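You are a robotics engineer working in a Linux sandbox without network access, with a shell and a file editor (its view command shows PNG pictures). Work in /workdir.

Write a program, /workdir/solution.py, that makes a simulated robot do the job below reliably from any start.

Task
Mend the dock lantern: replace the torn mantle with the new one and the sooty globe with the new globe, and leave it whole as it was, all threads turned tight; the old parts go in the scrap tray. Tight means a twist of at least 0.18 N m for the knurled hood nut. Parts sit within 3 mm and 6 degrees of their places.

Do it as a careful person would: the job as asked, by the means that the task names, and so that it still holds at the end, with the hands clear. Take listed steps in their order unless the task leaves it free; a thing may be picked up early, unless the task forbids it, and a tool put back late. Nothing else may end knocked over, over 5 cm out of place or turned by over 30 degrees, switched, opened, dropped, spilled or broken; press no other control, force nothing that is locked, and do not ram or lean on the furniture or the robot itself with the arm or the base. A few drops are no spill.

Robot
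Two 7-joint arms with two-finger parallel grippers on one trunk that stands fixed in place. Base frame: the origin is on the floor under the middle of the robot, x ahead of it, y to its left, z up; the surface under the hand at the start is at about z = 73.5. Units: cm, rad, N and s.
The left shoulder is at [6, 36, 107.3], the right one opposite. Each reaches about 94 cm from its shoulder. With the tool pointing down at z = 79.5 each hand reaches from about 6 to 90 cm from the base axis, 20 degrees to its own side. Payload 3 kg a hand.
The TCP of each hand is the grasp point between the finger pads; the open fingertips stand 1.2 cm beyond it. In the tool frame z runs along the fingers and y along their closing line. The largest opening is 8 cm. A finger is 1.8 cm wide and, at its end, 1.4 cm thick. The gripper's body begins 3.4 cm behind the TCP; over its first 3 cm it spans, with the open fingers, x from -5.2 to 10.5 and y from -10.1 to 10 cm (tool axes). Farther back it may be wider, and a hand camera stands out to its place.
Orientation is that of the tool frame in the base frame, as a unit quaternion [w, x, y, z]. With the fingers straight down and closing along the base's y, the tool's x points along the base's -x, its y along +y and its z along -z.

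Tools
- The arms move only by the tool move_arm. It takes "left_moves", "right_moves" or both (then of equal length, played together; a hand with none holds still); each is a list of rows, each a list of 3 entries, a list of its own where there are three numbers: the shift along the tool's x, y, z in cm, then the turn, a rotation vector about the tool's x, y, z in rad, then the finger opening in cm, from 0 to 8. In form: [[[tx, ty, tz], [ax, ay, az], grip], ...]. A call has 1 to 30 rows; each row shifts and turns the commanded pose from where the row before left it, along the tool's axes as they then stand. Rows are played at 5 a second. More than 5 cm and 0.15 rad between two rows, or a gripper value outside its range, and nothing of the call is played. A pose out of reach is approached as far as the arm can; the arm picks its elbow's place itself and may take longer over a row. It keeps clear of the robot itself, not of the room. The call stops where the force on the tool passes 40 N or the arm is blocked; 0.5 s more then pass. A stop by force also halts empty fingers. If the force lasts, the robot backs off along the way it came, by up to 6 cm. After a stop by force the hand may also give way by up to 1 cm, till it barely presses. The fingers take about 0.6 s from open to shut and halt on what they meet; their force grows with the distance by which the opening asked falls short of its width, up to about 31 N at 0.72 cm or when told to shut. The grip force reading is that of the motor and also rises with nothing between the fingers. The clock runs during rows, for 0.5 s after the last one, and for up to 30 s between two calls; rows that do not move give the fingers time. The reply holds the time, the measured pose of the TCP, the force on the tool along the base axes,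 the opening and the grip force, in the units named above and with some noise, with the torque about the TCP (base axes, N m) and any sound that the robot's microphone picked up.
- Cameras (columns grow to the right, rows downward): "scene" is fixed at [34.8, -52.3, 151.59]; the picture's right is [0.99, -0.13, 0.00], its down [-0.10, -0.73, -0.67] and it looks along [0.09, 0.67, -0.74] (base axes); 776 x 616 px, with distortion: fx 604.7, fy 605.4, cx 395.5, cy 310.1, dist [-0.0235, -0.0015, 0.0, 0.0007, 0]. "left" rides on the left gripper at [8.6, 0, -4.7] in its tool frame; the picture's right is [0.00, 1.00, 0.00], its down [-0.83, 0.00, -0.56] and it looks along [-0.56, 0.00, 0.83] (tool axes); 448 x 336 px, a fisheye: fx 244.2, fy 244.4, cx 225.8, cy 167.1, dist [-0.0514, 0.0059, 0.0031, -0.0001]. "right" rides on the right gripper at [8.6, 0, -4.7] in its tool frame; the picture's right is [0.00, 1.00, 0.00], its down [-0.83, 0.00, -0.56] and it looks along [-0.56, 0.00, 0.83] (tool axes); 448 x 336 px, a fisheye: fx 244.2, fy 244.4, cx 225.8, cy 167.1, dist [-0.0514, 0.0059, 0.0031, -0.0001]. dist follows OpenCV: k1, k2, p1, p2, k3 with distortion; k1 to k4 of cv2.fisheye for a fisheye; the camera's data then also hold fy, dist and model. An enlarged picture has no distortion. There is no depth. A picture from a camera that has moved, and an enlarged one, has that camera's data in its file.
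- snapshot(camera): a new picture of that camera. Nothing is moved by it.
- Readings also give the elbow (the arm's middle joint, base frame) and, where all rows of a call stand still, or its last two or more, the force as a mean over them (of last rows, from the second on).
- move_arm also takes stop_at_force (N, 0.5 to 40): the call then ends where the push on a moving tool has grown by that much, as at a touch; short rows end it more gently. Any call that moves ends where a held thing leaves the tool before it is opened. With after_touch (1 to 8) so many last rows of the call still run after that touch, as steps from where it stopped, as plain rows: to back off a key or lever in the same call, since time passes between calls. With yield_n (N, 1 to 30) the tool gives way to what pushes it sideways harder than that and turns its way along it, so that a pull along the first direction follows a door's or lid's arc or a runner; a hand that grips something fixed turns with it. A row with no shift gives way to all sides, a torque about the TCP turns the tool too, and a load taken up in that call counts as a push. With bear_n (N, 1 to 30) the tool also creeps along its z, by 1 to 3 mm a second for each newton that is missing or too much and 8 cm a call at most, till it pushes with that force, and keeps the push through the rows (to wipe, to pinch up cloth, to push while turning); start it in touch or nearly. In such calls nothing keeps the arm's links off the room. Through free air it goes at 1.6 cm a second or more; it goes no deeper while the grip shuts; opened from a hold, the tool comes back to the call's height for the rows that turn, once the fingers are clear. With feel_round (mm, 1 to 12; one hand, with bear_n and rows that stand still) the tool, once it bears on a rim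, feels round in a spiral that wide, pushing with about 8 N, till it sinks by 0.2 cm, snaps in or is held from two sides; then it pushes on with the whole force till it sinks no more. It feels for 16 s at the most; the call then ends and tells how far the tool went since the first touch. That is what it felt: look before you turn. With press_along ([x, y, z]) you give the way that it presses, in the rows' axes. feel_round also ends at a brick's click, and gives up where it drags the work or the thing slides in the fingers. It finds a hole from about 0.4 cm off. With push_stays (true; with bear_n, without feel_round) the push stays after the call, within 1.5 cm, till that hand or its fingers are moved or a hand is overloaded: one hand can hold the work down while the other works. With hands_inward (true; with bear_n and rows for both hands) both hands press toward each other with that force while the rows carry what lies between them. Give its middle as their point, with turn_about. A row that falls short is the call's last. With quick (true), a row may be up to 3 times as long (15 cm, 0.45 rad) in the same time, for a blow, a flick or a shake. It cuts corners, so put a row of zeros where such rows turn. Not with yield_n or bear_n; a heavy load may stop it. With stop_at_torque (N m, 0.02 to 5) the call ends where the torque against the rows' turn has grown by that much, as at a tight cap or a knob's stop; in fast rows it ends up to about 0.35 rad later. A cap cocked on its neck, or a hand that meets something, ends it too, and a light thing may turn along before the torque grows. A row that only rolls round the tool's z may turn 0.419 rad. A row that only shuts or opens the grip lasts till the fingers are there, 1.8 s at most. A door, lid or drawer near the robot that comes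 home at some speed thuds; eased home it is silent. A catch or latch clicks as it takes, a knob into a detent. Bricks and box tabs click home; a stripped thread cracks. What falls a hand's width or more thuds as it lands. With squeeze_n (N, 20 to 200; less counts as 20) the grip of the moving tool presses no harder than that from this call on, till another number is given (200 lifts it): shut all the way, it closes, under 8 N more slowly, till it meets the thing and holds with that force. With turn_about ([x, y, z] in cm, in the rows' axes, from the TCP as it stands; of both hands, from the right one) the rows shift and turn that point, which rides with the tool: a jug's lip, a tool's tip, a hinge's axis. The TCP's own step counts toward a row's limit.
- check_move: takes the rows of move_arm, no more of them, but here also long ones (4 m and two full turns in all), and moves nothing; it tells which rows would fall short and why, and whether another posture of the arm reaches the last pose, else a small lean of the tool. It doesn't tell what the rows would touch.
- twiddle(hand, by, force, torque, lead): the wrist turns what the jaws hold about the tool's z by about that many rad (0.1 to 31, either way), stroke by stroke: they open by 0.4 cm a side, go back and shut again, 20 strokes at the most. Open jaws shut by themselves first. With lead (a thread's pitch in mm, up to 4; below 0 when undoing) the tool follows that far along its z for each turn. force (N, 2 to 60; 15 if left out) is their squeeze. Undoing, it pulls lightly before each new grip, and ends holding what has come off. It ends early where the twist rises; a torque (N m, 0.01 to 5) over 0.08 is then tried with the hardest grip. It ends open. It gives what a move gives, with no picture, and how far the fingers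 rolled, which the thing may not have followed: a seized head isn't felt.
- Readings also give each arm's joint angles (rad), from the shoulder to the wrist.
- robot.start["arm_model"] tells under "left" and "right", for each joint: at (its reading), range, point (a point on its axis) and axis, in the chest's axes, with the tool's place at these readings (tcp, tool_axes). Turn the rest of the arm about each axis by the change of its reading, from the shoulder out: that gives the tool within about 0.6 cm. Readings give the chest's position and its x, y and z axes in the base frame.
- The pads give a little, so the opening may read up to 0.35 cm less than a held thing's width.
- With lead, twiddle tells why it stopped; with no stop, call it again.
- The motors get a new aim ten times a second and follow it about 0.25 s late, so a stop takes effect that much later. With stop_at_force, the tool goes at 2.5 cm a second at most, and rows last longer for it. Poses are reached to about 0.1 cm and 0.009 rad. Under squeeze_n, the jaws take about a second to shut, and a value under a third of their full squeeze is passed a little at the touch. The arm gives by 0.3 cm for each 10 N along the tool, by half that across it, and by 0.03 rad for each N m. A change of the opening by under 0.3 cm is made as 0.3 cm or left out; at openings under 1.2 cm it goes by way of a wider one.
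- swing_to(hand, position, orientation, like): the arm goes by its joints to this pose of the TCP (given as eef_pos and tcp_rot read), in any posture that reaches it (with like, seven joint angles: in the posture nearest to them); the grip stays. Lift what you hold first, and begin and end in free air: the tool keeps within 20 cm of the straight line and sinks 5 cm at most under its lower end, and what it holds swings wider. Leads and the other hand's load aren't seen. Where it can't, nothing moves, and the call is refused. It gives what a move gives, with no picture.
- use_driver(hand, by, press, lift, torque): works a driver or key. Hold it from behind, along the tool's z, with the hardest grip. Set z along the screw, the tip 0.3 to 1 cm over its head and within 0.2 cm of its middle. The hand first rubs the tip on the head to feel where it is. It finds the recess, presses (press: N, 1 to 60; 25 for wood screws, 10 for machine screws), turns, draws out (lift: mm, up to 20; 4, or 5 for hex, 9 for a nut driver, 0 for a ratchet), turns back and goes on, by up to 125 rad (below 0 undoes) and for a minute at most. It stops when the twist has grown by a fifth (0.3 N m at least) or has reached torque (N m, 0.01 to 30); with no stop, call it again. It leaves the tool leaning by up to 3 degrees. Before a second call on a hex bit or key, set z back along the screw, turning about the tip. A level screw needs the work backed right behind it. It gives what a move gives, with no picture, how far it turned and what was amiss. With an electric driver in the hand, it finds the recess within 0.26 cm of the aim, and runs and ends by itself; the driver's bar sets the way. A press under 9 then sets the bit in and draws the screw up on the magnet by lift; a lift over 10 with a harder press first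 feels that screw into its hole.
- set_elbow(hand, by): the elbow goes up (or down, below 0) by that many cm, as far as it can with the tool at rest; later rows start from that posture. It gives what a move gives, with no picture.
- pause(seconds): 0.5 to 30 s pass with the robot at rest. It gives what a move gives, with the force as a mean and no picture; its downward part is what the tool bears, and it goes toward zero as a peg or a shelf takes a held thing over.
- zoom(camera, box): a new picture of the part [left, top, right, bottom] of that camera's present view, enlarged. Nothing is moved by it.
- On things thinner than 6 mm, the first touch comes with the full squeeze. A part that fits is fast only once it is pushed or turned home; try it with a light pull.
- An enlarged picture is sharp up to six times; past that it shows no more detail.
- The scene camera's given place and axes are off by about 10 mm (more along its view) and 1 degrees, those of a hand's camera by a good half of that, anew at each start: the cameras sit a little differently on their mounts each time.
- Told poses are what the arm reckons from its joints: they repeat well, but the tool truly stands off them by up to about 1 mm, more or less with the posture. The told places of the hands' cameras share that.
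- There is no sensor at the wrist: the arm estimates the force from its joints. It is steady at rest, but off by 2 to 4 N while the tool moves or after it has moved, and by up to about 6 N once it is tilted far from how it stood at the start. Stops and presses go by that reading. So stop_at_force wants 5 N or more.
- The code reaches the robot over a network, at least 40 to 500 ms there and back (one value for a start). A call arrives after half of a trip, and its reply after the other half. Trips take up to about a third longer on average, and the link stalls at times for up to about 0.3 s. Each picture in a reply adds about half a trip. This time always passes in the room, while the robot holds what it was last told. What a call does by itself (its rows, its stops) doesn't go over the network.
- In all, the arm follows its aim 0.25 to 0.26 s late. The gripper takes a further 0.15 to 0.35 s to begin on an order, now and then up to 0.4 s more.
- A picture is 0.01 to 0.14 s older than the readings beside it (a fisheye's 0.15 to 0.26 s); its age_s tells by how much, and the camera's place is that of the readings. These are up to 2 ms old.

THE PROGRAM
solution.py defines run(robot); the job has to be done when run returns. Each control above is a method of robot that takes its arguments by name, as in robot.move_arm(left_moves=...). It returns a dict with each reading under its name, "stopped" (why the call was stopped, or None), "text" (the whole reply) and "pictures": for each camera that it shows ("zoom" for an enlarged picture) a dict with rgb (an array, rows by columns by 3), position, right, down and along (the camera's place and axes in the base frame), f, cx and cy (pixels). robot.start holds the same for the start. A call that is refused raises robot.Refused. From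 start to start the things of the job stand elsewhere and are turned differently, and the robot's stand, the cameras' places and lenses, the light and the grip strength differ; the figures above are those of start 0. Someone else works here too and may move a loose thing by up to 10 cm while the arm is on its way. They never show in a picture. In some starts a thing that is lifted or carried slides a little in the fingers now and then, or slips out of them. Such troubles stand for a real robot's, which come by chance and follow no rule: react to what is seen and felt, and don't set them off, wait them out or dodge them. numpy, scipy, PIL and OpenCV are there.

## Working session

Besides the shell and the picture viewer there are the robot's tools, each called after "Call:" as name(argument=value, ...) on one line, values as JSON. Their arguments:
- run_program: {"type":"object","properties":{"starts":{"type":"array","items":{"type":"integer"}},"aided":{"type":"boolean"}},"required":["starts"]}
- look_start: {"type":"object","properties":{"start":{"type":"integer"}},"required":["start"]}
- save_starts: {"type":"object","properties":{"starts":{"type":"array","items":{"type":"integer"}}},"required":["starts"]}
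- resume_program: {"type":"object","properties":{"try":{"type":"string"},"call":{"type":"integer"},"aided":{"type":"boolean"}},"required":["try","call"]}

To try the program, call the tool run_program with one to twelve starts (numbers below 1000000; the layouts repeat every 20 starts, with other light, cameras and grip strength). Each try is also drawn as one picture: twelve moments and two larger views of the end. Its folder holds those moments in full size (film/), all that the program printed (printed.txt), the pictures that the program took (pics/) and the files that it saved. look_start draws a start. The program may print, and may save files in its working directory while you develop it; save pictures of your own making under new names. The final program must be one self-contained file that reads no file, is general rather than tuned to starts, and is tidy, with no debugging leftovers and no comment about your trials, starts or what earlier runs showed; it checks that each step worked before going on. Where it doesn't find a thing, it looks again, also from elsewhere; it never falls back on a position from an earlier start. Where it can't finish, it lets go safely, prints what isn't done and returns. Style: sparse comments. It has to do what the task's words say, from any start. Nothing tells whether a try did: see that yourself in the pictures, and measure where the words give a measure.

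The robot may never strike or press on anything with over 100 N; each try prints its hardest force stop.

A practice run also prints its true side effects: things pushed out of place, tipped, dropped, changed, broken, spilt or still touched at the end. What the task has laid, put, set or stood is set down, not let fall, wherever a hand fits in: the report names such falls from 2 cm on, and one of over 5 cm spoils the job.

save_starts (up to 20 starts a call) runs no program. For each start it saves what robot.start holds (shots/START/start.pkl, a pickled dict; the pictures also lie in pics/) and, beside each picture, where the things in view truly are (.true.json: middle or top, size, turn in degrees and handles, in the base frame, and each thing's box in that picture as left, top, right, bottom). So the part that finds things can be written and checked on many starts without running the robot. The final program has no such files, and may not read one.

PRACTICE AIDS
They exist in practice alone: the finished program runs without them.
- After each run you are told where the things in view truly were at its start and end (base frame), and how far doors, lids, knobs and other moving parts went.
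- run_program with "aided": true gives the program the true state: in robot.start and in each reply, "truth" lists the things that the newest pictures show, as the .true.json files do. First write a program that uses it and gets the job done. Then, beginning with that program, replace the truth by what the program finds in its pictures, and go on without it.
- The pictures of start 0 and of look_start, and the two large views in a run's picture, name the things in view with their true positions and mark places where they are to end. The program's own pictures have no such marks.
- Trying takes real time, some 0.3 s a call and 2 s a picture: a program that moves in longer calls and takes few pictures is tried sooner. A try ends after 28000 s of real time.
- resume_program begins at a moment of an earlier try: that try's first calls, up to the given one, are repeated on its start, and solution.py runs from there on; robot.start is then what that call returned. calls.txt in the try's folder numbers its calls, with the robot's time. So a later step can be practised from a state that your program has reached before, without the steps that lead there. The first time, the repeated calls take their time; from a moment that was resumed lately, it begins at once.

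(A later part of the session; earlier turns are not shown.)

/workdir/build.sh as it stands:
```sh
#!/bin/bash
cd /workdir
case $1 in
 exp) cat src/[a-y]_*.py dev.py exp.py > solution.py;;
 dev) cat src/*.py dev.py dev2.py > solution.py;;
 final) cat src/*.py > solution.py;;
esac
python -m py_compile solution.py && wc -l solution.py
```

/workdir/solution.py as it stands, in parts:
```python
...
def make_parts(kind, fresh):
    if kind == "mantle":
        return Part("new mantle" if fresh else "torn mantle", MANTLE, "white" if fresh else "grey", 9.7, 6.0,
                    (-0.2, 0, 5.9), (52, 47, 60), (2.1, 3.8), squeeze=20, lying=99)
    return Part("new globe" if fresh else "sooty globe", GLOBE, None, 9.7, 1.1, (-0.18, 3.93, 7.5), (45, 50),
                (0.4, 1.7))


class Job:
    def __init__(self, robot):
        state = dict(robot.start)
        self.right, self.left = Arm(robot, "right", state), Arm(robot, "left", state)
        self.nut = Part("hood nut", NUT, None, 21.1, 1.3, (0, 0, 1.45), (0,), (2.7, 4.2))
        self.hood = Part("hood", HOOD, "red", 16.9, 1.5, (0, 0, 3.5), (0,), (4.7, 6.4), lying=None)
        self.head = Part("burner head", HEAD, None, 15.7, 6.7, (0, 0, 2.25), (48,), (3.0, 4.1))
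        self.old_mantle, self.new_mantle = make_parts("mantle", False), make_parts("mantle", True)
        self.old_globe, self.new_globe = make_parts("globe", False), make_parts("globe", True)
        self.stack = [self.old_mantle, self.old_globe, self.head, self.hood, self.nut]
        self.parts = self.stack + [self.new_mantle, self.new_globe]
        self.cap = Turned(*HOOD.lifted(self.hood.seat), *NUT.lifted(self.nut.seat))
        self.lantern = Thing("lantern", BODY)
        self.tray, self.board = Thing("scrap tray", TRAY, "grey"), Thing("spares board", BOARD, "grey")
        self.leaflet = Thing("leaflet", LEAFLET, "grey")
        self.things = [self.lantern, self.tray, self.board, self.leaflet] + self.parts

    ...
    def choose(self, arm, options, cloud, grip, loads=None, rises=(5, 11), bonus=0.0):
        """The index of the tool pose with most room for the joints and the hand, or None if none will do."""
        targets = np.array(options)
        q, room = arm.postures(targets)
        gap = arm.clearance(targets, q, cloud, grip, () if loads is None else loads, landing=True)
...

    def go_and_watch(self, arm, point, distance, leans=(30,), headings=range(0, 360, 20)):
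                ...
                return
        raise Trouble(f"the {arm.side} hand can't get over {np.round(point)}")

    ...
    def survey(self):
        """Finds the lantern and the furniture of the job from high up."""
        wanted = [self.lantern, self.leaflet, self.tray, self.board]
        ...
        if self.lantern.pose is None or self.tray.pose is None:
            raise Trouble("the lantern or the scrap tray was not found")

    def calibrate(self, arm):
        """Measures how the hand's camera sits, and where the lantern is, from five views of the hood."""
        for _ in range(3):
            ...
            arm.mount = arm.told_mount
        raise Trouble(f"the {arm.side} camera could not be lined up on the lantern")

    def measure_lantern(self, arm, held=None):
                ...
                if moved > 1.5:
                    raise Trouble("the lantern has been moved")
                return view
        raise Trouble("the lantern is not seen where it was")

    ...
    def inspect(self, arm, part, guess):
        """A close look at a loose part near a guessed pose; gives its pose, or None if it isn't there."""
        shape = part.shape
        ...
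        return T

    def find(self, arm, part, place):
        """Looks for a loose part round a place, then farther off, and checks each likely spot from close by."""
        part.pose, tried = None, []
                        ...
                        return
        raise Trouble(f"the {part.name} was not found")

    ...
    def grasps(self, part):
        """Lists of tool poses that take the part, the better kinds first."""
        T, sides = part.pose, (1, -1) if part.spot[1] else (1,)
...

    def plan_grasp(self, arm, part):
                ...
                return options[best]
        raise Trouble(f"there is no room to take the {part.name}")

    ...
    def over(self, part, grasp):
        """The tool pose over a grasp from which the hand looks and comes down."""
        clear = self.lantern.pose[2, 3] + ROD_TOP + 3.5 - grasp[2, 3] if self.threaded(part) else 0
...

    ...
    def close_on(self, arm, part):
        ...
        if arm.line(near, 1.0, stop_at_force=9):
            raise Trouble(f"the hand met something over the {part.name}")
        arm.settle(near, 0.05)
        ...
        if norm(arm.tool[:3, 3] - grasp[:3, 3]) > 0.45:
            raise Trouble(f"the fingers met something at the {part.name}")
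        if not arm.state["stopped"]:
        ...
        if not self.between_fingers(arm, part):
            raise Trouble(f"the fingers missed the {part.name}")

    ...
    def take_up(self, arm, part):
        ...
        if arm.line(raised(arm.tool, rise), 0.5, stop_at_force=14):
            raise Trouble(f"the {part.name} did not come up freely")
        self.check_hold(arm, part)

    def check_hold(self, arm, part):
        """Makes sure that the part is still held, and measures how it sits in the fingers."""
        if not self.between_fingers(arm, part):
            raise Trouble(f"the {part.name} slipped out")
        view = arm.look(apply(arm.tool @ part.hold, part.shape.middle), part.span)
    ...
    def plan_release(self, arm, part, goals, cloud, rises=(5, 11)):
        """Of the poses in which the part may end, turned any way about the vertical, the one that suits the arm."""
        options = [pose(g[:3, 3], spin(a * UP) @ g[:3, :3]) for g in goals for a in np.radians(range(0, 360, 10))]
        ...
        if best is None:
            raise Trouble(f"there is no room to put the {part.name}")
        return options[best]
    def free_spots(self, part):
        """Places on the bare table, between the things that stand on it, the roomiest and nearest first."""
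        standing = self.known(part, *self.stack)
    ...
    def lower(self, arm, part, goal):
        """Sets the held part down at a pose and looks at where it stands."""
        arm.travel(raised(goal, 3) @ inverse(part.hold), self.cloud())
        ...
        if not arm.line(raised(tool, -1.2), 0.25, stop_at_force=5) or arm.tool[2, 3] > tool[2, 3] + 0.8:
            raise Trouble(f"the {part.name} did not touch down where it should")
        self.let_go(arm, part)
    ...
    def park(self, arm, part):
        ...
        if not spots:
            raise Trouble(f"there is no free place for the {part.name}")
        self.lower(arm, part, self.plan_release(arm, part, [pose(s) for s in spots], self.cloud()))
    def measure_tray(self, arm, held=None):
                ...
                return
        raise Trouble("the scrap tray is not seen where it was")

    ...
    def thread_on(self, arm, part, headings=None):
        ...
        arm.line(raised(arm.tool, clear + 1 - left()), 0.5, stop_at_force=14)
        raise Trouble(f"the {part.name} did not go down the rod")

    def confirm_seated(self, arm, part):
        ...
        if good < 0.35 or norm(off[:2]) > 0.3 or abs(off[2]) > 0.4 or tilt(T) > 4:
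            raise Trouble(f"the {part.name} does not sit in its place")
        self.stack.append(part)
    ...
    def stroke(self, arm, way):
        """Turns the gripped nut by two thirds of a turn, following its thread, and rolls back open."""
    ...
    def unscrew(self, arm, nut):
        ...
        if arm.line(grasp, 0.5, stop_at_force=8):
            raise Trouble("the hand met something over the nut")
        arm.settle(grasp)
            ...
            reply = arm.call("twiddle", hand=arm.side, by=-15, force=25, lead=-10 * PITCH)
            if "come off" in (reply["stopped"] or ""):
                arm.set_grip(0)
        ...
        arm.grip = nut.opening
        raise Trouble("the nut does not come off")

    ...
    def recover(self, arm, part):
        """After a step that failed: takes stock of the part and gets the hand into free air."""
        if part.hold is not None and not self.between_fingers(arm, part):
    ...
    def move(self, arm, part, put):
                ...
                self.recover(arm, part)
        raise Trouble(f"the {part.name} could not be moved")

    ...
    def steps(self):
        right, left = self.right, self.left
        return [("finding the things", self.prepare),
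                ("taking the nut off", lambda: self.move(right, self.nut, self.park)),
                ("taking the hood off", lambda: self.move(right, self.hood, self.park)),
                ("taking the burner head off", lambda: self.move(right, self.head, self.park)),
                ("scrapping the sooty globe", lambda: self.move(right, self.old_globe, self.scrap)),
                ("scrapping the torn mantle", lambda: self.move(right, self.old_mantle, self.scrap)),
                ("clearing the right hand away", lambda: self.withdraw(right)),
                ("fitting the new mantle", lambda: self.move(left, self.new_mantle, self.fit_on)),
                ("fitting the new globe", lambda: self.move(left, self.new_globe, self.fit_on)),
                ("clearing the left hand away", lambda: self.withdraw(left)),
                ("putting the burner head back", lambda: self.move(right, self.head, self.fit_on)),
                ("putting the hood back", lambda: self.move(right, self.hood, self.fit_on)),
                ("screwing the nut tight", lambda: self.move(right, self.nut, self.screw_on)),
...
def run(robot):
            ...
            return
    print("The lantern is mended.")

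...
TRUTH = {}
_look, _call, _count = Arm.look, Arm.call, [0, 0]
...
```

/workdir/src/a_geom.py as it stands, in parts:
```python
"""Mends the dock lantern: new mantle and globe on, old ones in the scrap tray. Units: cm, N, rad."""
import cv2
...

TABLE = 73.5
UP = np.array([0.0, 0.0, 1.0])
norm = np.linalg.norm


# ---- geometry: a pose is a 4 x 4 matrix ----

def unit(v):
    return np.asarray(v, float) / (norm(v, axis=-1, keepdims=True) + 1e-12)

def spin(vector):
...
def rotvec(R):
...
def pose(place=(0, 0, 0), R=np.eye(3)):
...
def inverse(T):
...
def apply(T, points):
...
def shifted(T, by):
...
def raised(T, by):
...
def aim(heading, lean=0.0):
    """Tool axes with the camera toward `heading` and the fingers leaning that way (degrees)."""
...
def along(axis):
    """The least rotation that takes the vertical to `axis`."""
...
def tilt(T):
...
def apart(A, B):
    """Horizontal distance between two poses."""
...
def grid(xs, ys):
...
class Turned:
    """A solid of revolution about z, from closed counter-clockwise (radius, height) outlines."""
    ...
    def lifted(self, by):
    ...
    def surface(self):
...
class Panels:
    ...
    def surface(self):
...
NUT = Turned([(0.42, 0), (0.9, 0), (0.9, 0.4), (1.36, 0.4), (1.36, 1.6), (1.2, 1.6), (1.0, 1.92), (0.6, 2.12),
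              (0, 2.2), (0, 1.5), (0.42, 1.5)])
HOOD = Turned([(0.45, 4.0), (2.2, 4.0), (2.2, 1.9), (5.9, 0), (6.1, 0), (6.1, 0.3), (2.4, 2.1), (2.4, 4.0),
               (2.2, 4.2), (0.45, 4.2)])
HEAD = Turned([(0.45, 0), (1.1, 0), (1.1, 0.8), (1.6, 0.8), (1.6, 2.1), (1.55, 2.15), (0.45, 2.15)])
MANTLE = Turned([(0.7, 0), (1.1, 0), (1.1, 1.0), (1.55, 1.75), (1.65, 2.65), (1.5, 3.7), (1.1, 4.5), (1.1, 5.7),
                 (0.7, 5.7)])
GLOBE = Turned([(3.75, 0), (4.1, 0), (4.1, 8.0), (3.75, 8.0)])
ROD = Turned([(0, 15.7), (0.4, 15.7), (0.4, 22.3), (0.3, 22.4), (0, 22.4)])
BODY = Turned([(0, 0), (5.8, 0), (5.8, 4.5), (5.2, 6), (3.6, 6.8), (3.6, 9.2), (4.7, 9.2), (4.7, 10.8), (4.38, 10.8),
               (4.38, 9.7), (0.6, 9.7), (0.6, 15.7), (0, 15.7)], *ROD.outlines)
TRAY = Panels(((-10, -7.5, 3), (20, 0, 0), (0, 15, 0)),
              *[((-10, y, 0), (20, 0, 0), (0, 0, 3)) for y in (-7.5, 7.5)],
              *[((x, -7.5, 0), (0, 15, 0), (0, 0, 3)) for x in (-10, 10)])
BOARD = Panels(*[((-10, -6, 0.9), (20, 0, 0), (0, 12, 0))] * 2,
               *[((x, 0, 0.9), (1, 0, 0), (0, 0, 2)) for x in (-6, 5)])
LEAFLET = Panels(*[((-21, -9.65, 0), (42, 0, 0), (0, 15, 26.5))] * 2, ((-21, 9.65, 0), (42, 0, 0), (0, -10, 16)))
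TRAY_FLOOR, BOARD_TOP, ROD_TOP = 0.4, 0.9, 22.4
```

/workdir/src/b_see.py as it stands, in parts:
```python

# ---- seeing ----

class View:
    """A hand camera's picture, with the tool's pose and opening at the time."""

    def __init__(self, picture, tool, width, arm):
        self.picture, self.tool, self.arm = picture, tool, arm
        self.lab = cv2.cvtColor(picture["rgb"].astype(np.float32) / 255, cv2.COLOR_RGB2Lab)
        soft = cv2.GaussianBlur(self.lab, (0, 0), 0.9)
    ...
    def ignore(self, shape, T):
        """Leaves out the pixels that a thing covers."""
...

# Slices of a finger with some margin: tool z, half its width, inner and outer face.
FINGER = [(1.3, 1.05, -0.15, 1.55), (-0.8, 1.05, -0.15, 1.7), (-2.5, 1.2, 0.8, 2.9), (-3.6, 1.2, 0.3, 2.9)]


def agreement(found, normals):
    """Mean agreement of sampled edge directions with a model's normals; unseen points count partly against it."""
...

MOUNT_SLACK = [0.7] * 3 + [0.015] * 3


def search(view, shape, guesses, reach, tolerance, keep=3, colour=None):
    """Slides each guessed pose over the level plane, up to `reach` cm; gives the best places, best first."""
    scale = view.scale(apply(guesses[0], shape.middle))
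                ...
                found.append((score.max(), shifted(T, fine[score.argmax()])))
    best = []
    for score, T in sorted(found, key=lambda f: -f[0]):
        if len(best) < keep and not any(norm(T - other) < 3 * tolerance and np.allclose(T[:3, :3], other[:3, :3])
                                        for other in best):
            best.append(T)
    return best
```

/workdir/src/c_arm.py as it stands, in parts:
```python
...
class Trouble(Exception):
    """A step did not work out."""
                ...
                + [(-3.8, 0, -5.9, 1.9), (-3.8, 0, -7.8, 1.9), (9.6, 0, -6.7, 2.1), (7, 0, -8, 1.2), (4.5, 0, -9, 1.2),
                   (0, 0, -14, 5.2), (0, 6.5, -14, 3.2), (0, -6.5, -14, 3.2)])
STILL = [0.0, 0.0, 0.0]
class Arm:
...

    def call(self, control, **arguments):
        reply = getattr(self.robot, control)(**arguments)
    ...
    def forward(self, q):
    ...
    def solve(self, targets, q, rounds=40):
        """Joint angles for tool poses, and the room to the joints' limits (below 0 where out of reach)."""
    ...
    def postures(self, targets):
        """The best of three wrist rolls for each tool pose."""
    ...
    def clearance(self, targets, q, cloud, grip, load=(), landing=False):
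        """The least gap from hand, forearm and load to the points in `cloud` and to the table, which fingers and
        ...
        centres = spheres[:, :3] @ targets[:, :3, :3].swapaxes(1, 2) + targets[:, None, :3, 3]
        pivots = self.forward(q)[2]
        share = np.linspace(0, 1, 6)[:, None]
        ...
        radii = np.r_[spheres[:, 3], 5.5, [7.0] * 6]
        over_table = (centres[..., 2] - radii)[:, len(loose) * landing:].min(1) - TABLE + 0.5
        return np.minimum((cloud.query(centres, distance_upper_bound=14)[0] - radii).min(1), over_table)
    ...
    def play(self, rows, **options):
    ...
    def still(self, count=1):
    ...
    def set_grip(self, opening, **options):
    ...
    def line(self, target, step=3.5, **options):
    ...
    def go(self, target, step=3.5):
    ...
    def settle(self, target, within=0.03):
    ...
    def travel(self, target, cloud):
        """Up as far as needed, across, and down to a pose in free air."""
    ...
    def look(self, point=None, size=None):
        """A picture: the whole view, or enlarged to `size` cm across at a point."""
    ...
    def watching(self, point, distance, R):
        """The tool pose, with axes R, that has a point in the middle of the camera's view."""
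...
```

View /workdir/tmp/m.png

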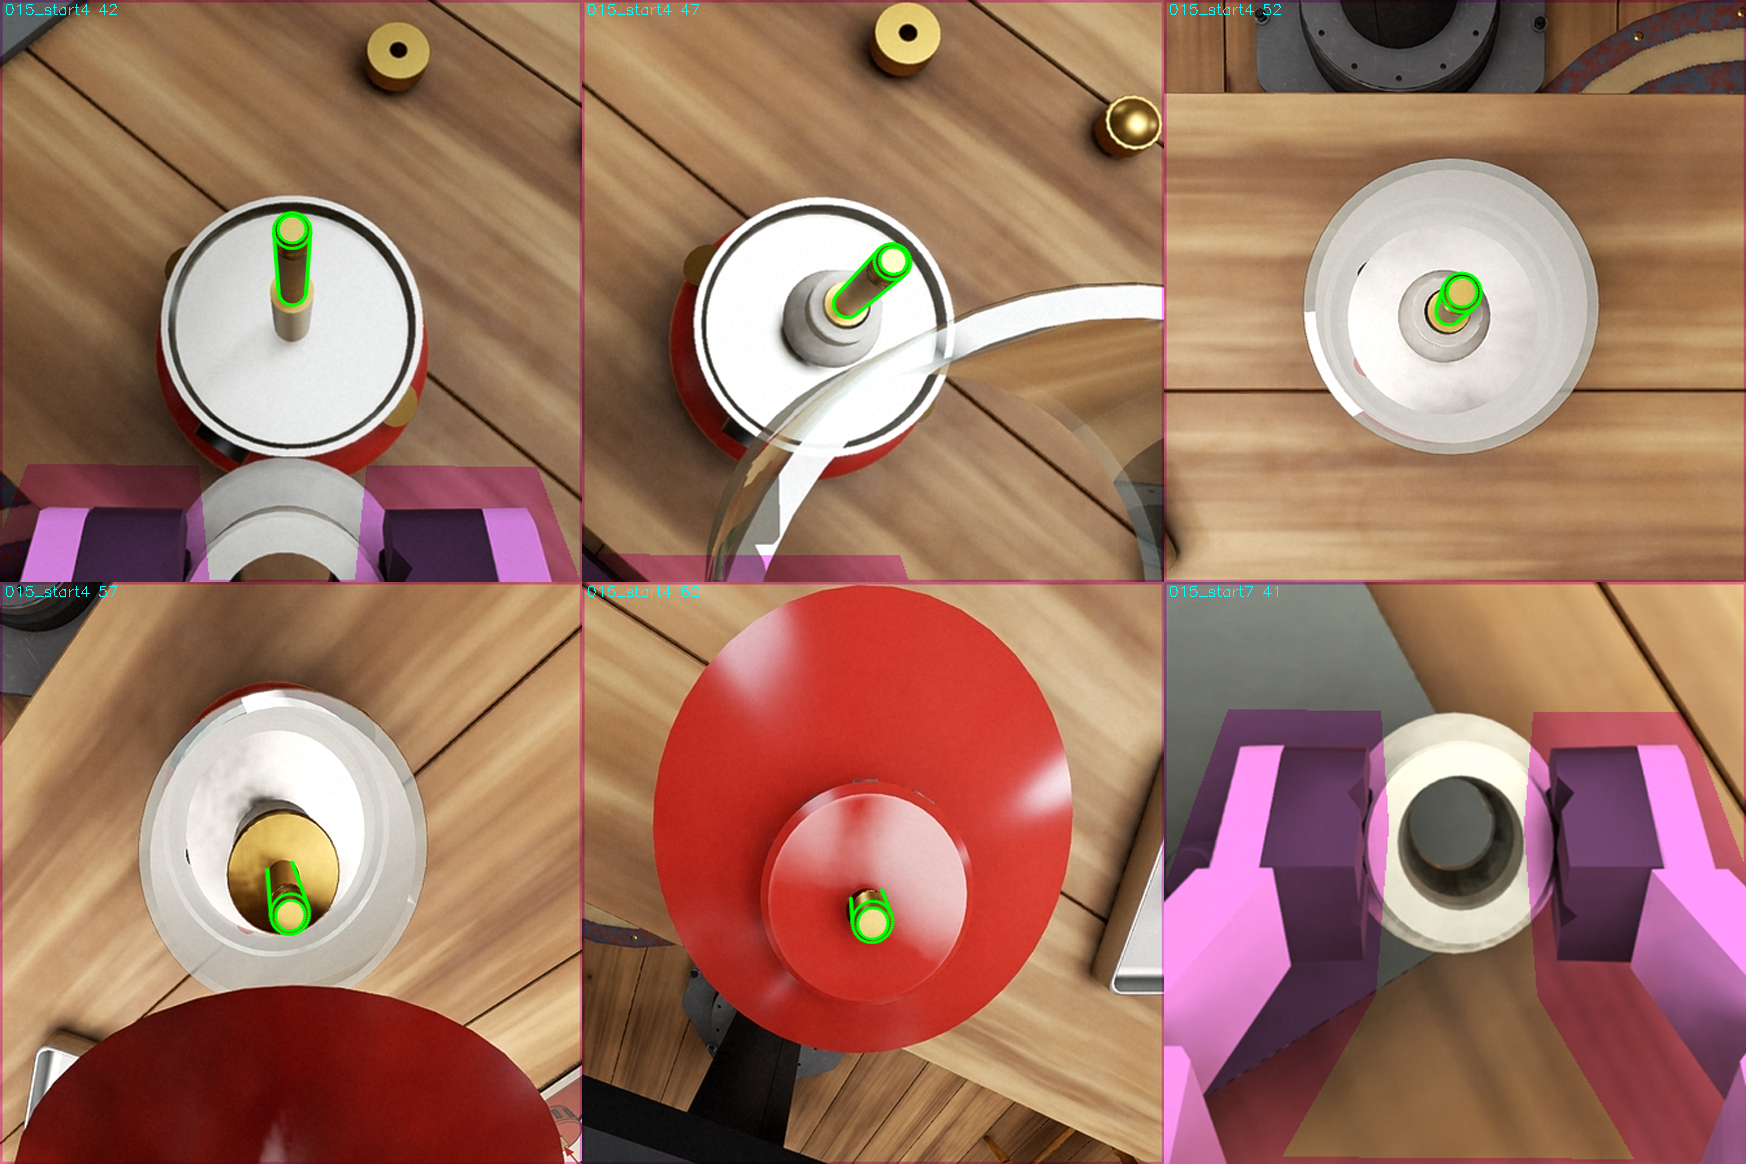

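```bash
cd /workdir && cp src/z_job.py tmp/z_job_v1.py && python - <<'EOF'
s=open('src/c_arm.py').read()
s=s.replace("""                   (0, 0, -14, 5.2), (0, 6.5, -14, 3.2), (0, -6.5, -14, 3.2)])""","""                   (0, 0, -14, 5.2), (0, 6.5, -14, 3.2), (0, -6.5, -14, 3.2), (0, 0, -20, 6.0), (0, 0, -26, 6.5)])""")
old=s[s.index("        pivots = self.forward(q)[2]"):s.index("        over_table =")]
new='''        _, _, pivots, axes = self.forward(q)
        share = np.linspace(0, 1, 6)[:, None]
        forearm = pivots[:, 4, None] * (1 - share) + pivots[:, 3, None] * share
        centres = np.concatenate([centres, forearm, forearm[:, :3] - 6.5 * axes[:, 5, None]], 1)
        radii = np.r_[spheres[:, 3], [8.0] * 9]
'''
s=s.replace(old,new)
open('src/c_arm.py','w').write(s)
s=open('src/b_see.py').read()
s=s.replace('''def search(view, shape, guesses, reach, tolerance, keep=3, colour=None):
    """Slides each guessed pose over the level plane, up to `reach` cm; gives the best places, best first."""''','''def search(view, shape, guesses, reach, tolerance, keep=3, colour=None, spacing=0.0):
    """Slides each guessed pose over the level plane, up to `reach` cm; gives the best poses that lie `spacing`
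    apart, best first."""''')
old=s[s.index("    best = []\n    for score, T in sorted(found"):]
new='''    best = []
    for _, T in sorted(found, key=lambda f: -f[0]):
        if len(best) < keep and all(norm(T - other) > 1e-6 + 3 * tolerance * np.allclose(T[:3, :3], other[:3, :3])
                                    and norm((T - other)[:3] @ [*shape.middle, 1]) >= spacing for other in best):
            best.append(T)
    return best


def best_of(fits):
    return max(fits, key=lambda f: f[1], default=(None, 0.0))
'''
s=s.replace(old,new)
s=s.replace('''

# Slices of a finger with some margin: tool z, half its width, inner and outer face.
FINGER = [(1.3, 1.05, -0.15, 1.55), (-0.8, 1.05, -0.15, 1.7), (-2.5, 1.2, 0.8, 2.9), (-3.6, 1.2, 0.3, 2.9)]
''','')
s=s.replace('''

MOUNT_SLACK = [0.7] * 3 + [0.015] * 3
''','')
s=s.replace('''# ---- seeing ----

''','''# ---- seeing ----

# Slices of a finger with some margin: tool z, half its width, inner and outer face.
FINGER = [(1.3, 1.05, -0.15, 1.55), (-0.8, 1.05, -0.15, 1.7), (-2.5, 1.2, 0.8, 2.9), (-3.6, 1.2, 0.3, 2.9)]
MOUNT_SLACK = [0.7] * 3 + [0.015] * 3


''')
open('src/b_see.py','w').write(s)
EOF
cat > src/y_things.py <<'EOF'


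# ---- the things ----

class Thing:
    """Something on the table: its shape, its colour if that helps to find it, and its pose once found."""

    def __init__(self, name, shape, colour=None):
        self.name, self.shape, self.colour = name, shape, colour
        self.pose = self.hold = None

    @property
    def middle(self):
        return apply(self.pose, self.shape.middle)

    def points(self):
        return apply(self.pose, self.shape.surface())

    def guesses(self, place):
        return [pose([*place[:2], TABLE], spin(np.radians(a) * UP))
                for a in (range(-125, -54, 5) if self.shape is LEAFLET else range(0, 180, 8))]


class Part(Thing):
    """A part that goes on the lantern's rod; while it is held, `hold` is its pose in the tool's frame.

    seat: height of its foot on the lantern; entry: how far over the seat its close fit begins; spot: where in its
    own frame the TCP takes it; leans: the hand's leans that clear the rod; widths: gripped and open; slants: the
    tilts in which it can come to rest."""

    def __init__(self, name, shape, colour, seat, entry, spot, leans, widths, slants, squeeze=200):
        super().__init__(name, shape, colour)
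        self.seat, self.entry, self.spot, self.leans = seat, entry, np.array(spot, float), leans
        self.width, self.opening = widths
        self.slants, self.squeeze = slants, squeeze
        self.span = 2.6 * shape.radius + 3
        self.last_seen = None

    def resting(self, place, floor, slant=0.0, bearing=0.0):
        R = spin(bearing * UP) @ spin([0, np.radians(slant), 0])
        return pose([*(place - R @ self.shape.middle)[:2], floor + self.shape.resting(R[:, 2])], R)

    def guesses(self, place, floor=TABLE + 0.4, step=30):
        return [self.resting(place, floor, slant, np.radians(bearing)) for slant in self.slants
                for bearing in range(0, 360, 360 if slant % 180 == 0 else 60 if slant < 20 else step)]

    def recognise(self, view, guess, floor):
        """The part's pose in a close view, near a guessed one, and how well it fits."""
        def tried(guesses, keep):
            starts = search(view, self.shape, guesses, 2.2, 0.1 + 0.03 * self.shape.radius, keep)
            return [fit([view], self.shape, T, [1, 1, 0.5, 0.1, 0.1, 0], 0.25) for T in starts]

        fits = tried([guess], 1)
        T, good = best_of(fits)
        if good < 0.8 or tilt(T) > UPSET:
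            T, good = best_of(fits + tried(self.guesses(apply(guess, self.shape.middle), floor, 15), 8))
        if T is None:
            return T, good
        middle, fits = apply(T, self.shape.middle), [(T, good)]
        if tilt(T) < 20:
            level = self.resting(middle, floor)
            for start, slack, favour in ((level, 0.03, 0.06), (pose(middle - self.shape.middle), 0.5, 0.03)):
                other, better = fit([view], self.shape, start, [1, 1, slack, 0, 0, 0], 0.25)
                fits.append((other, better + favour))
        elif abs(tilt(T) - 90) < 20:
            reverse = self.resting(middle, floor, tilt(T), np.arctan2(-T[1, 2], -T[0, 2]))
            fits.append(fit([view], self.shape, reverse, [1, 1, 0.5, 0.1, 0.1, 0], 0.25))
        return best_of(fits)


def mantle(name, colour):
    return Part(name, MANTLE, colour, 9.7, 6.0, (-0.2, 0, 5.9), (52, 47, 60), (2.1, 3.8), (0, 99), squeeze=20)


def globe(name):
    return Part(name, GLOBE, None, 9.7, 1.1, (-0.18, 3.93, 7.5), (45, 50), (0.4, 1.7), (0, 10, 90))


def sight(view, shape, guesses, reach, colour=None, spacing=0.0):
    """Likely poses of a shape in a wide view, with their quality, best first."""
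    tolerance = 0.2 + 0.055 * shape.radius
    turns = [0, 0, 0.2] if isinstance(shape, Panels) else [0.15 * (len(guesses) > 1)] * 2 + [0]
    starts = search(view, shape, guesses, reach, tolerance, 6, colour, spacing)
    return sorted((fit([view], shape, T, [3, 3, 0.7, *turns], 1.5 * tolerance) for T in starts), key=lambda f: -f[1])
EOF
python - <<'EOF'
s=open('/workdir/src/a_geom.py').read()
s=s.replace('''TABLE = 73.5
UP =''','''TABLE = 73.5
TRAY_FLOOR, BOARD_TOP, ROD_TOP = 0.4, 0.9, 22.4
LEAD = 0.125 / (2 * np.pi)  # the nut's travel for each radian
THREAD = 0.8                # the nut's travel from its seat to the thread's end
TIGHT = 0.25                # N m
PRESS = 12                  # on the nut, so that the lantern doesn't turn along
ROLL = 0.418                # the longest roll of one row
UPSET = 35                  # degrees of tilt from which a part has to be stood up
UP =''')
s=s.replace("TRAY_FLOOR, BOARD_TOP, ROD_TOP = 0.4, 0.9, 22.4\n","",1) if False else s
i=s.rindex("TRAY_FLOOR, BOARD_TOP, ROD_TOP = 0.4, 0.9, 22.4\n"); s=s[:i]
open('/workdir/src/a_geom.py','w').write(s)
EOF
cat > src/z_job.py <<'EOF'


# ---- the job ----

class Job:
    def __init__(self, robot):
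        state = dict(robot.start)
        self.robot = robot
        self.right, self.left = Arm(robot, "right", state), Arm(robot, "left", state)
        self.nut = Part("hood nut", NUT, None, 21.1, 1.3, (0, 0, 1.6), (0,), (2.7, 4.2), (0, 90, 180))
        self.hood = Part("hood", HOOD, "red", 16.9, 1.5, (0, 0, 3.5), (0,), (4.7, 6.4), (0, 180))
        self.head = Part("burner head", HEAD, None, 15.7, 6.7, (0, 0, 2.25), (40, 46), (3.0, 4.1), (0, 58, 90, 180))
        self.old_mantle, self.new_mantle = mantle("torn mantle", "grey"), mantle("new mantle", "white")
        self.old_globe, self.new_globe = globe("sooty globe"), globe("new globe")
        self.stack = [self.old_mantle, self.old_globe, self.head, self.hood, self.nut]
        self.parts = self.stack + [self.new_mantle, self.new_globe]
        self.cap = Turned(*HOOD.lifted(self.hood.seat), *NUT.lifted(self.nut.seat))
        self.lantern = Thing("lantern", BODY)
        self.tray, self.board = Thing("scrap tray", TRAY, "grey"), Thing("spares board", BOARD, "grey")
        self.leaflet = Thing("leaflet", LEAFLET, "grey")
        self.things = [self.lantern, self.tray, self.board, self.leaflet] + self.parts
        self.mishaps, self.tight = [], False

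    # the room as known

    def known(self, *but):
        return [t for t in self.things if t.pose is not None and t.hold is None and t not in but]

    def cloud(self, *but):
        return cKDTree(np.vstack([np.zeros((1, 3))] + [t.points() for t in self.known(*but)]))

    def set_lantern(self, T):
        self.lantern.pose = T
        for part in self.stack:
            part.pose = raised(T, part.seat)

    def floor(self, place):
        for thing, half, top in ((self.tray, (10, 7.5), TRAY_FLOOR), (self.board, (10, 6), BOARD_TOP)):
            if thing.pose is not None and np.all(np.abs(apply(inverse(thing.pose), place)[:2]) < half):
                return TABLE + top
        return TABLE

    def on_lantern(self, part):
        return apart(part.pose, self.lantern.pose) < 5 and part.pose[2, 3] > TABLE + 8

    def off_lantern(self, part):
        return not self.on_lantern(part)

    def in_tray(self, part):
        return self.floor(part.middle) == TABLE + TRAY_FLOOR and part.points()[:, 2].min() < TABLE + 1.3

    def seated(self, part):
        return part in self.stack

    def choose(self, arm, options, cloud, grip, load=(), rises=(5, 11), bonus=0.0):
        """The index of the tool pose with most room for the joints and the hand, or None if none will do."""
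        targets = np.array(options)
        q, room = arm.postures(targets)
        gap = arm.clearance(targets, q, cloud, grip, load, landing=True)
        for rise in rises:
            higher = np.array([raised(T, rise) for T in options])
            q, more = arm.solve(higher, q, 12)
            room = np.minimum(room, more)
            gap = np.minimum(gap, arm.clearance(higher, q, cloud, grip, landing=True))
        ease = np.minimum(1, [room / 0.6, gap / 3])
        score = ease.min(0) + 0.3 * ease.sum(0) - 0.05 * np.abs(q - arm.joints).max(1) + bonus
        for T in self.mishaps:
            score -= 0.5 * ((norm(targets[:, :2, 3] - T[:2, 3], axis=1) < 6) & (targets[:, :3, 1] @ T[:3, 1] > 0.75))
        score[(room < 0.1) | (gap < 0.15)] = -np.inf
        return int(score.argmax()) if score.max() > -np.inf else None

    def go_and_watch(self, arm, point, distance, leans=(30,)):
        cloud = self.cloud()
        for more in (0, 8, 16):
            options = [arm.watching(point, distance + more, aim(h, lean)) for h in range(0, 360, 20) for lean in leans]
            best = self.choose(arm, options, cloud, 8, rises=(-2.5, 5))
            if best is not None:
                arm.travel(options[best], cloud)
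                return
        raise Trouble(f"the {arm.side} hand can't get over {np.round(point)}")

    def withdraw(self, arm):
        arm.travel(pose((42, 46 * arm.sign, TABLE + 42), aim(180)), self.cloud())

    # finding things

    def survey(self):
        """Finds the lantern and the furniture of the job from high up."""
        sides = {self.leaflet: (38, 3, 0), self.tray: (8, -28, 0), self.board: (10, 27, 0)}
        for x, y in ((40, 20), (55, 15), (33, 35), (55, 35)):
            for arm in (self.left, self.right):
                arm.travel(pose((x, y * arm.sign + 6, TABLE + 45), aim(180, 8)), self.cloud())
            views = [self.right.look(), self.left.look()]
            if self.lantern.pose is None:
                T, good = best_of(f for v in views for f in sight(v, self.cap, [pose((48, 0, TABLE))], 40, "red"))
                if good < 0.5:
                    continue
                self.set_lantern(pose([*T[:2, 3], TABLE]))
            for thing, side in sides.items():
                if thing.pose is None:
                    for view in views:
                        for other in self.known():
                            view.ignore(other.shape, other.pose)
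                    guesses = thing.guesses(self.lantern.pose[:3, 3] + side)
                    T, good = best_of(f for v in views for f in sight(v, thing.shape, guesses, 24, thing.colour))
                    if good > 0.68:
                        thing.pose = raised(T, TABLE - T[2, 3])
            if all(thing.pose is not None for thing in sides):
                return
        if self.tray.pose is None:
            raise Trouble("the lantern or the scrap tray was not found")

    def calibrate(self, arm):
        """Measures how the hand's camera sits, and where the lantern is, from five views of the hood."""
        for _ in range(3):
            foot, views = self.lantern.pose[:3, 3], []
            bearing = arm.bearing(foot)
            for turn, lean, height in ((225, 0, 37), (330, 0, 30), (115, 0, 30), (90, 48, 38), (90, 48, 29)):
                arm.travel(pose(foot + height * UP, aim(bearing - arm.sign * turn, lean)), self.cloud())
                if not views:
                    T, good = best_of(sight(arm.look(), self.cap, [self.lantern.pose], 14, "red"))
                    if good > 0.5:
                        foot = np.r_[T[:2, 3], TABLE]
                        self.set_lantern(pose(foot))
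                views.append(arm.look(foot + 19.5 * UP, 16))
            T = pose(foot)
            for spread in (1.5, 0.8, 0.2):
                T, good = fit(views, self.cap, T, [3, 3, 1, 0, 0, 0], spread, arm)
            if good > 0.55:
                self.set_lantern(T)
                return
            arm.mount = arm.told_mount
        raise Trouble(f"the {arm.side} camera could not be lined up on the lantern")

    def hiders(self, but=None):
        """The outlines of all that is not glass on the lantern."""
        return BODY.outlines + [o for p in self.stack if p is not but and p.shape is not GLOBE
                                for o in p.shape.lifted(p.seat)]

    def measure_lantern(self, arm, held=None):
        """Measures the lantern's place anew from where the hand is, in the end by its rod."""
        shape = Turned(*BODY.outlines, *[o for p in self.stack for o in p.shape.lifted(p.seat)])
        for size, reach in ((15, 1.2), (None, 13)):
            view = arm.look(apply(self.lantern.pose, 17 * UP), size) if size else arm.look()
            if held and held.shape is not GLOBE:
                view.ignore(held.shape, view.tool @ held.hold)
            guesses = [self.lantern.pose] + search(view, shape, [self.lantern.pose], reach, 0.25, 2)
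            T, good = best_of(fit([view], shape, T, [1, 1, 0, 0, 0, 0], 0.2) for T in guesses)
            if good > 0.4:
                if self.nut not in self.stack:
                    by_rod, good = fit([view], Turned(*ROD.outlines, among=self.hiders()), T, [0.2, 0.2, 0, 0, 0, 0], 0.1)
                    T = by_rod if good > 0.5 else T
                moved = apart(T, self.lantern.pose)
                self.set_lantern(T)
                if moved > 1.5:
                    raise Trouble("the lantern has been moved")
                return
        raise Trouble("the lantern is not seen where it was")

    def measure_tray(self, arm, part):
        for shift in ((0, 0), (-8, 0), (6, -8)):
            self.go_and_watch(arm, self.tray.middle + [*shift, 0], 40)
            view = arm.look()
            if part.hold is not None:
                view.ignore(part.shape, view.tool @ part.hold)
            T, good = best_of(sight(view, TRAY, self.tray.guesses(self.tray.middle), 14, self.tray.colour))
            if good > 0.65:
                T = raised(T, TABLE - T[2, 3])
                for other in self.parts:
                    if other is not part and apart(T, self.tray.pose) > 2 and self.in_tray(other):
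                        other.pose = shifted(other.pose, T[:3, 3] - self.tray.pose[:3, 3])
                self.tray.pose = T
                return
        raise Trouble("the scrap tray is not seen where it was")

    def inspect(self, arm, part, guess):
        """A close look at a loose part near a guessed pose; gives its pose, or None if it isn't there."""
        middle = apply(guess, part.shape.middle)
        T, good = part.recognise(arm.look(middle, part.span), guess, self.floor(middle))
        if good < 0.6:
            return None
        part.last_seen = apply(T, part.shape.middle)
        return T

    def find(self, arm, part, place):
        """Looks for a loose part round a place, then farther off, and checks each likely spot from close by."""
        part.pose, tried = None, []
        for shift in ((0, 0), (0, 16), (0, -16), (14, 0), (-10, 0), (8, 30), (8, -30)):
            centre = np.array([place[0] + shift[0], place[1] + shift[1], TABLE + 2])
            try:
                self.go_and_watch(arm, centre, 40)
            except Trouble:
                continue
            view = arm.look(centre, 50)
            for thing in self.known(self.tray, self.board):
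                view.ignore(thing.shape, thing.pose)
            for T, good in sight(view, part.shape, part.guesses(centre), 22, part.colour, 1.0)[:4]:
                middle = apply(T, part.shape.middle)
                if good > 0.4 and all(norm(middle - other) > 1.5 for other in tried):
                    tried.append(middle)
                    try:
                        self.go_and_watch(arm, middle, 17 + 2 * part.shape.radius, leans=(15, 50))
                    except Trouble:
                        continue
                    part.pose = self.inspect(arm, part, T)
                    if part.pose is not None:
                        return
        raise Trouble(f"the {part.name} was not found")

    def look_on_rod(self, arm, part, least):
        """Looks for a part on the rod. Sets its pose, and counts it to the lantern where it sits in its place."""
        shape = Turned(*part.shape.lifted(part.seat), among=self.hiders(part))
        middle = apply(self.lantern.pose, shape.middle)
        view = arm.look(middle, part.span + 2)
        fits = [fit([view], shape, raised(self.lantern.pose, rise), [0.3, 0.3, 0.3, 0.03, 0.03, 0], 0.2)
                for rise in (0, 0.6, part.entry)]
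        T, good = best_of(fits + [(fits[0][0], fits[0][1] + 0.05)])
        off = apply(T, shape.middle) - middle
        self.stack = [p for p in self.stack if p is not part]
        part.pose = T @ pose(part.seat * UP) if good > least else None
        if good > least and norm(off[:2]) < 0.3 and abs(off[2]) < (0.25 if part is self.nut else 0.4) and tilt(T) < 5:
            self.stack.append(part)
            self.set_lantern(self.lantern.pose)

    def locate(self, arm, part):
        """Finds a part that got away: on the rod or on the table."""
        if norm(part.last_seen[:2] - self.lantern.pose[:2, 3]) < 5:
            self.go_and_watch(arm, apply(self.lantern.pose, (part.seat + 2) * UP), 22, leans=(20,))
            self.look_on_rod(arm, part, 0.6)
        if part.pose is None:
            self.find(arm, part, part.last_seen)

    # taking parts

    def grasps(self, part):
        """Lists of tool poses that take the part, the better kinds first."""
        T, sides = part.pose, (1, -1) if part.spot[1] else (1,)
        if tilt(T) < UPSET:
            yield [T @ pose(spin(np.radians(h) * UP) @ (part.spot * [1, side, 1]), aim(h, lean))
                   for lean in part.leans for side in sides for h in range(0, 360, 10)]
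            return
        above = T[:3, :3].T @ UP
        heading = np.degrees(np.arctan2(-above[1], -above[0]))
        lowest = self.floor(part.middle) + 0.15
        for leans in ((tilt(T) - 27, tilt(T) - 20), (-48,), (tilt(T), -tilt(T))):
            options = []
            for lean, side in grid(leans, sides):
                turned = heading + 180 * (lean < 0)
                spot = [0, part.spot[1] * side, min(part.spot[2], part.shape.height - 0.5)]
                G = T @ pose(spin(np.radians(turned) * UP) @ spot, aim(turned, lean))
                tips = apply(G, [(x, 0, 1.2) for x in (-0.95, 0.95)])[:, 2].min()
                options.append(raised(G, max(0, lowest - tips)))
            yield options

    def plan_grasp(self, arm, part):
        cloud = self.cloud(part, *([self.lantern, *self.stack] if self.on_lantern(part) else []))
        for options in self.grasps(part):
            bonus = -0.1 * np.arange(len(options)) / len(options)
            best = self.choose(arm, options, cloud, part.opening + 0.4, bonus=bonus)
            if best is not None:
                return options[best]
        raise Trouble(f"there is no room to take the {part.name}")

    def over(self, part, grasp):
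        """The tool pose over a grasp from which the hand looks and comes down."""
        clear = self.lantern.pose[2, 3] + ROD_TOP + 3.5 - grasp[2, 3] if self.on_lantern(part) else 0
        return raised(grasp, max(clear, 6))

    def follow_part(self, arm, part, grasp, within):
        """Looks at the part anew and gives the grasp that goes with its pose, unless that has changed much."""
        before = part.pose
        if part in self.stack:
            self.measure_lantern(arm)
        else:
            part.pose = self.inspect(arm, part, before)
        if part.pose is not None:
            swing = along(before[:3, :3].T @ part.pose[:3, 2])
            part.pose = pose(part.pose[:3, 3], before[:3, :3] @ swing)
            if norm(part.middle - apply(before, part.shape.middle)) < within and norm(rotvec(swing)) < 0.2:
                return part.pose @ inverse(before) @ grasp
        raise Trouble(f"the {part.name} is not where it was")

    def close_on(self, arm, part):
        grasp = self.plan_grasp(arm, part)
        arm.grip = 8
        arm.travel(self.over(part, grasp), self.cloud())
        grasp = self.follow_part(arm, part, grasp, 1.5)
        way = 2.5 * (part.pose[:3, 2] if tilt(part.pose) < UPSET else UP)
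        if part in self.stack:
            arm.grip = part.opening
        arm.go(raised(shifted(grasp, way), arm.tool[2, 3] - grasp[2, 3] - way[2]))
        if arm.line(shifted(grasp, way), 1.0, stop_at_force=9):
            raise Trouble(f"the hand met something over the {part.name}")
        if part not in self.stack:
            grasp = self.follow_part(arm, part, grasp, 0.8)
            arm.set_grip(part.opening)
        arm.settle(shifted(grasp, way), 0.05)
        arm.line(grasp, 0.5, stop_at_force=8)
        if norm(arm.tool[:3, 3] - grasp[:3, 3]) > 0.45:
            raise Trouble(f"the fingers met something at the {part.name}")
        if not arm.state["stopped"]:
            arm.settle(grasp, 0.04)
        self.grip(arm, part)

    def grip(self, arm, part):
        arm.set_grip(0, squeeze_n=part.squeeze)
        if not self.between_fingers(arm, part):
            raise Trouble(f"the fingers missed the {part.name}")

    @staticmethod
    def between_fingers(arm, part):
        return max(0.15, part.width - 0.5) < arm.width < part.width + 0.5

    def take(self, arm, part):
        """Takes a part and lifts it clear of where it was."""
        if part is self.nut and self.on_lantern(part):
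            self.unscrew(arm, part)
        else:
            self.close_on(arm, part)
        hold = inverse(arm.tool) @ part.pose
        if not part.spot[1]:
            hold[1, 3] -= apply(hold, [0, 0, part.spot[2]])[1]
        axis = hold[:3, 2]
        across = unit(np.cross([0, 1, 0], axis))
        part.hold = pose(hold[:3, 3], np.c_[across, np.cross(axis, across), axis])
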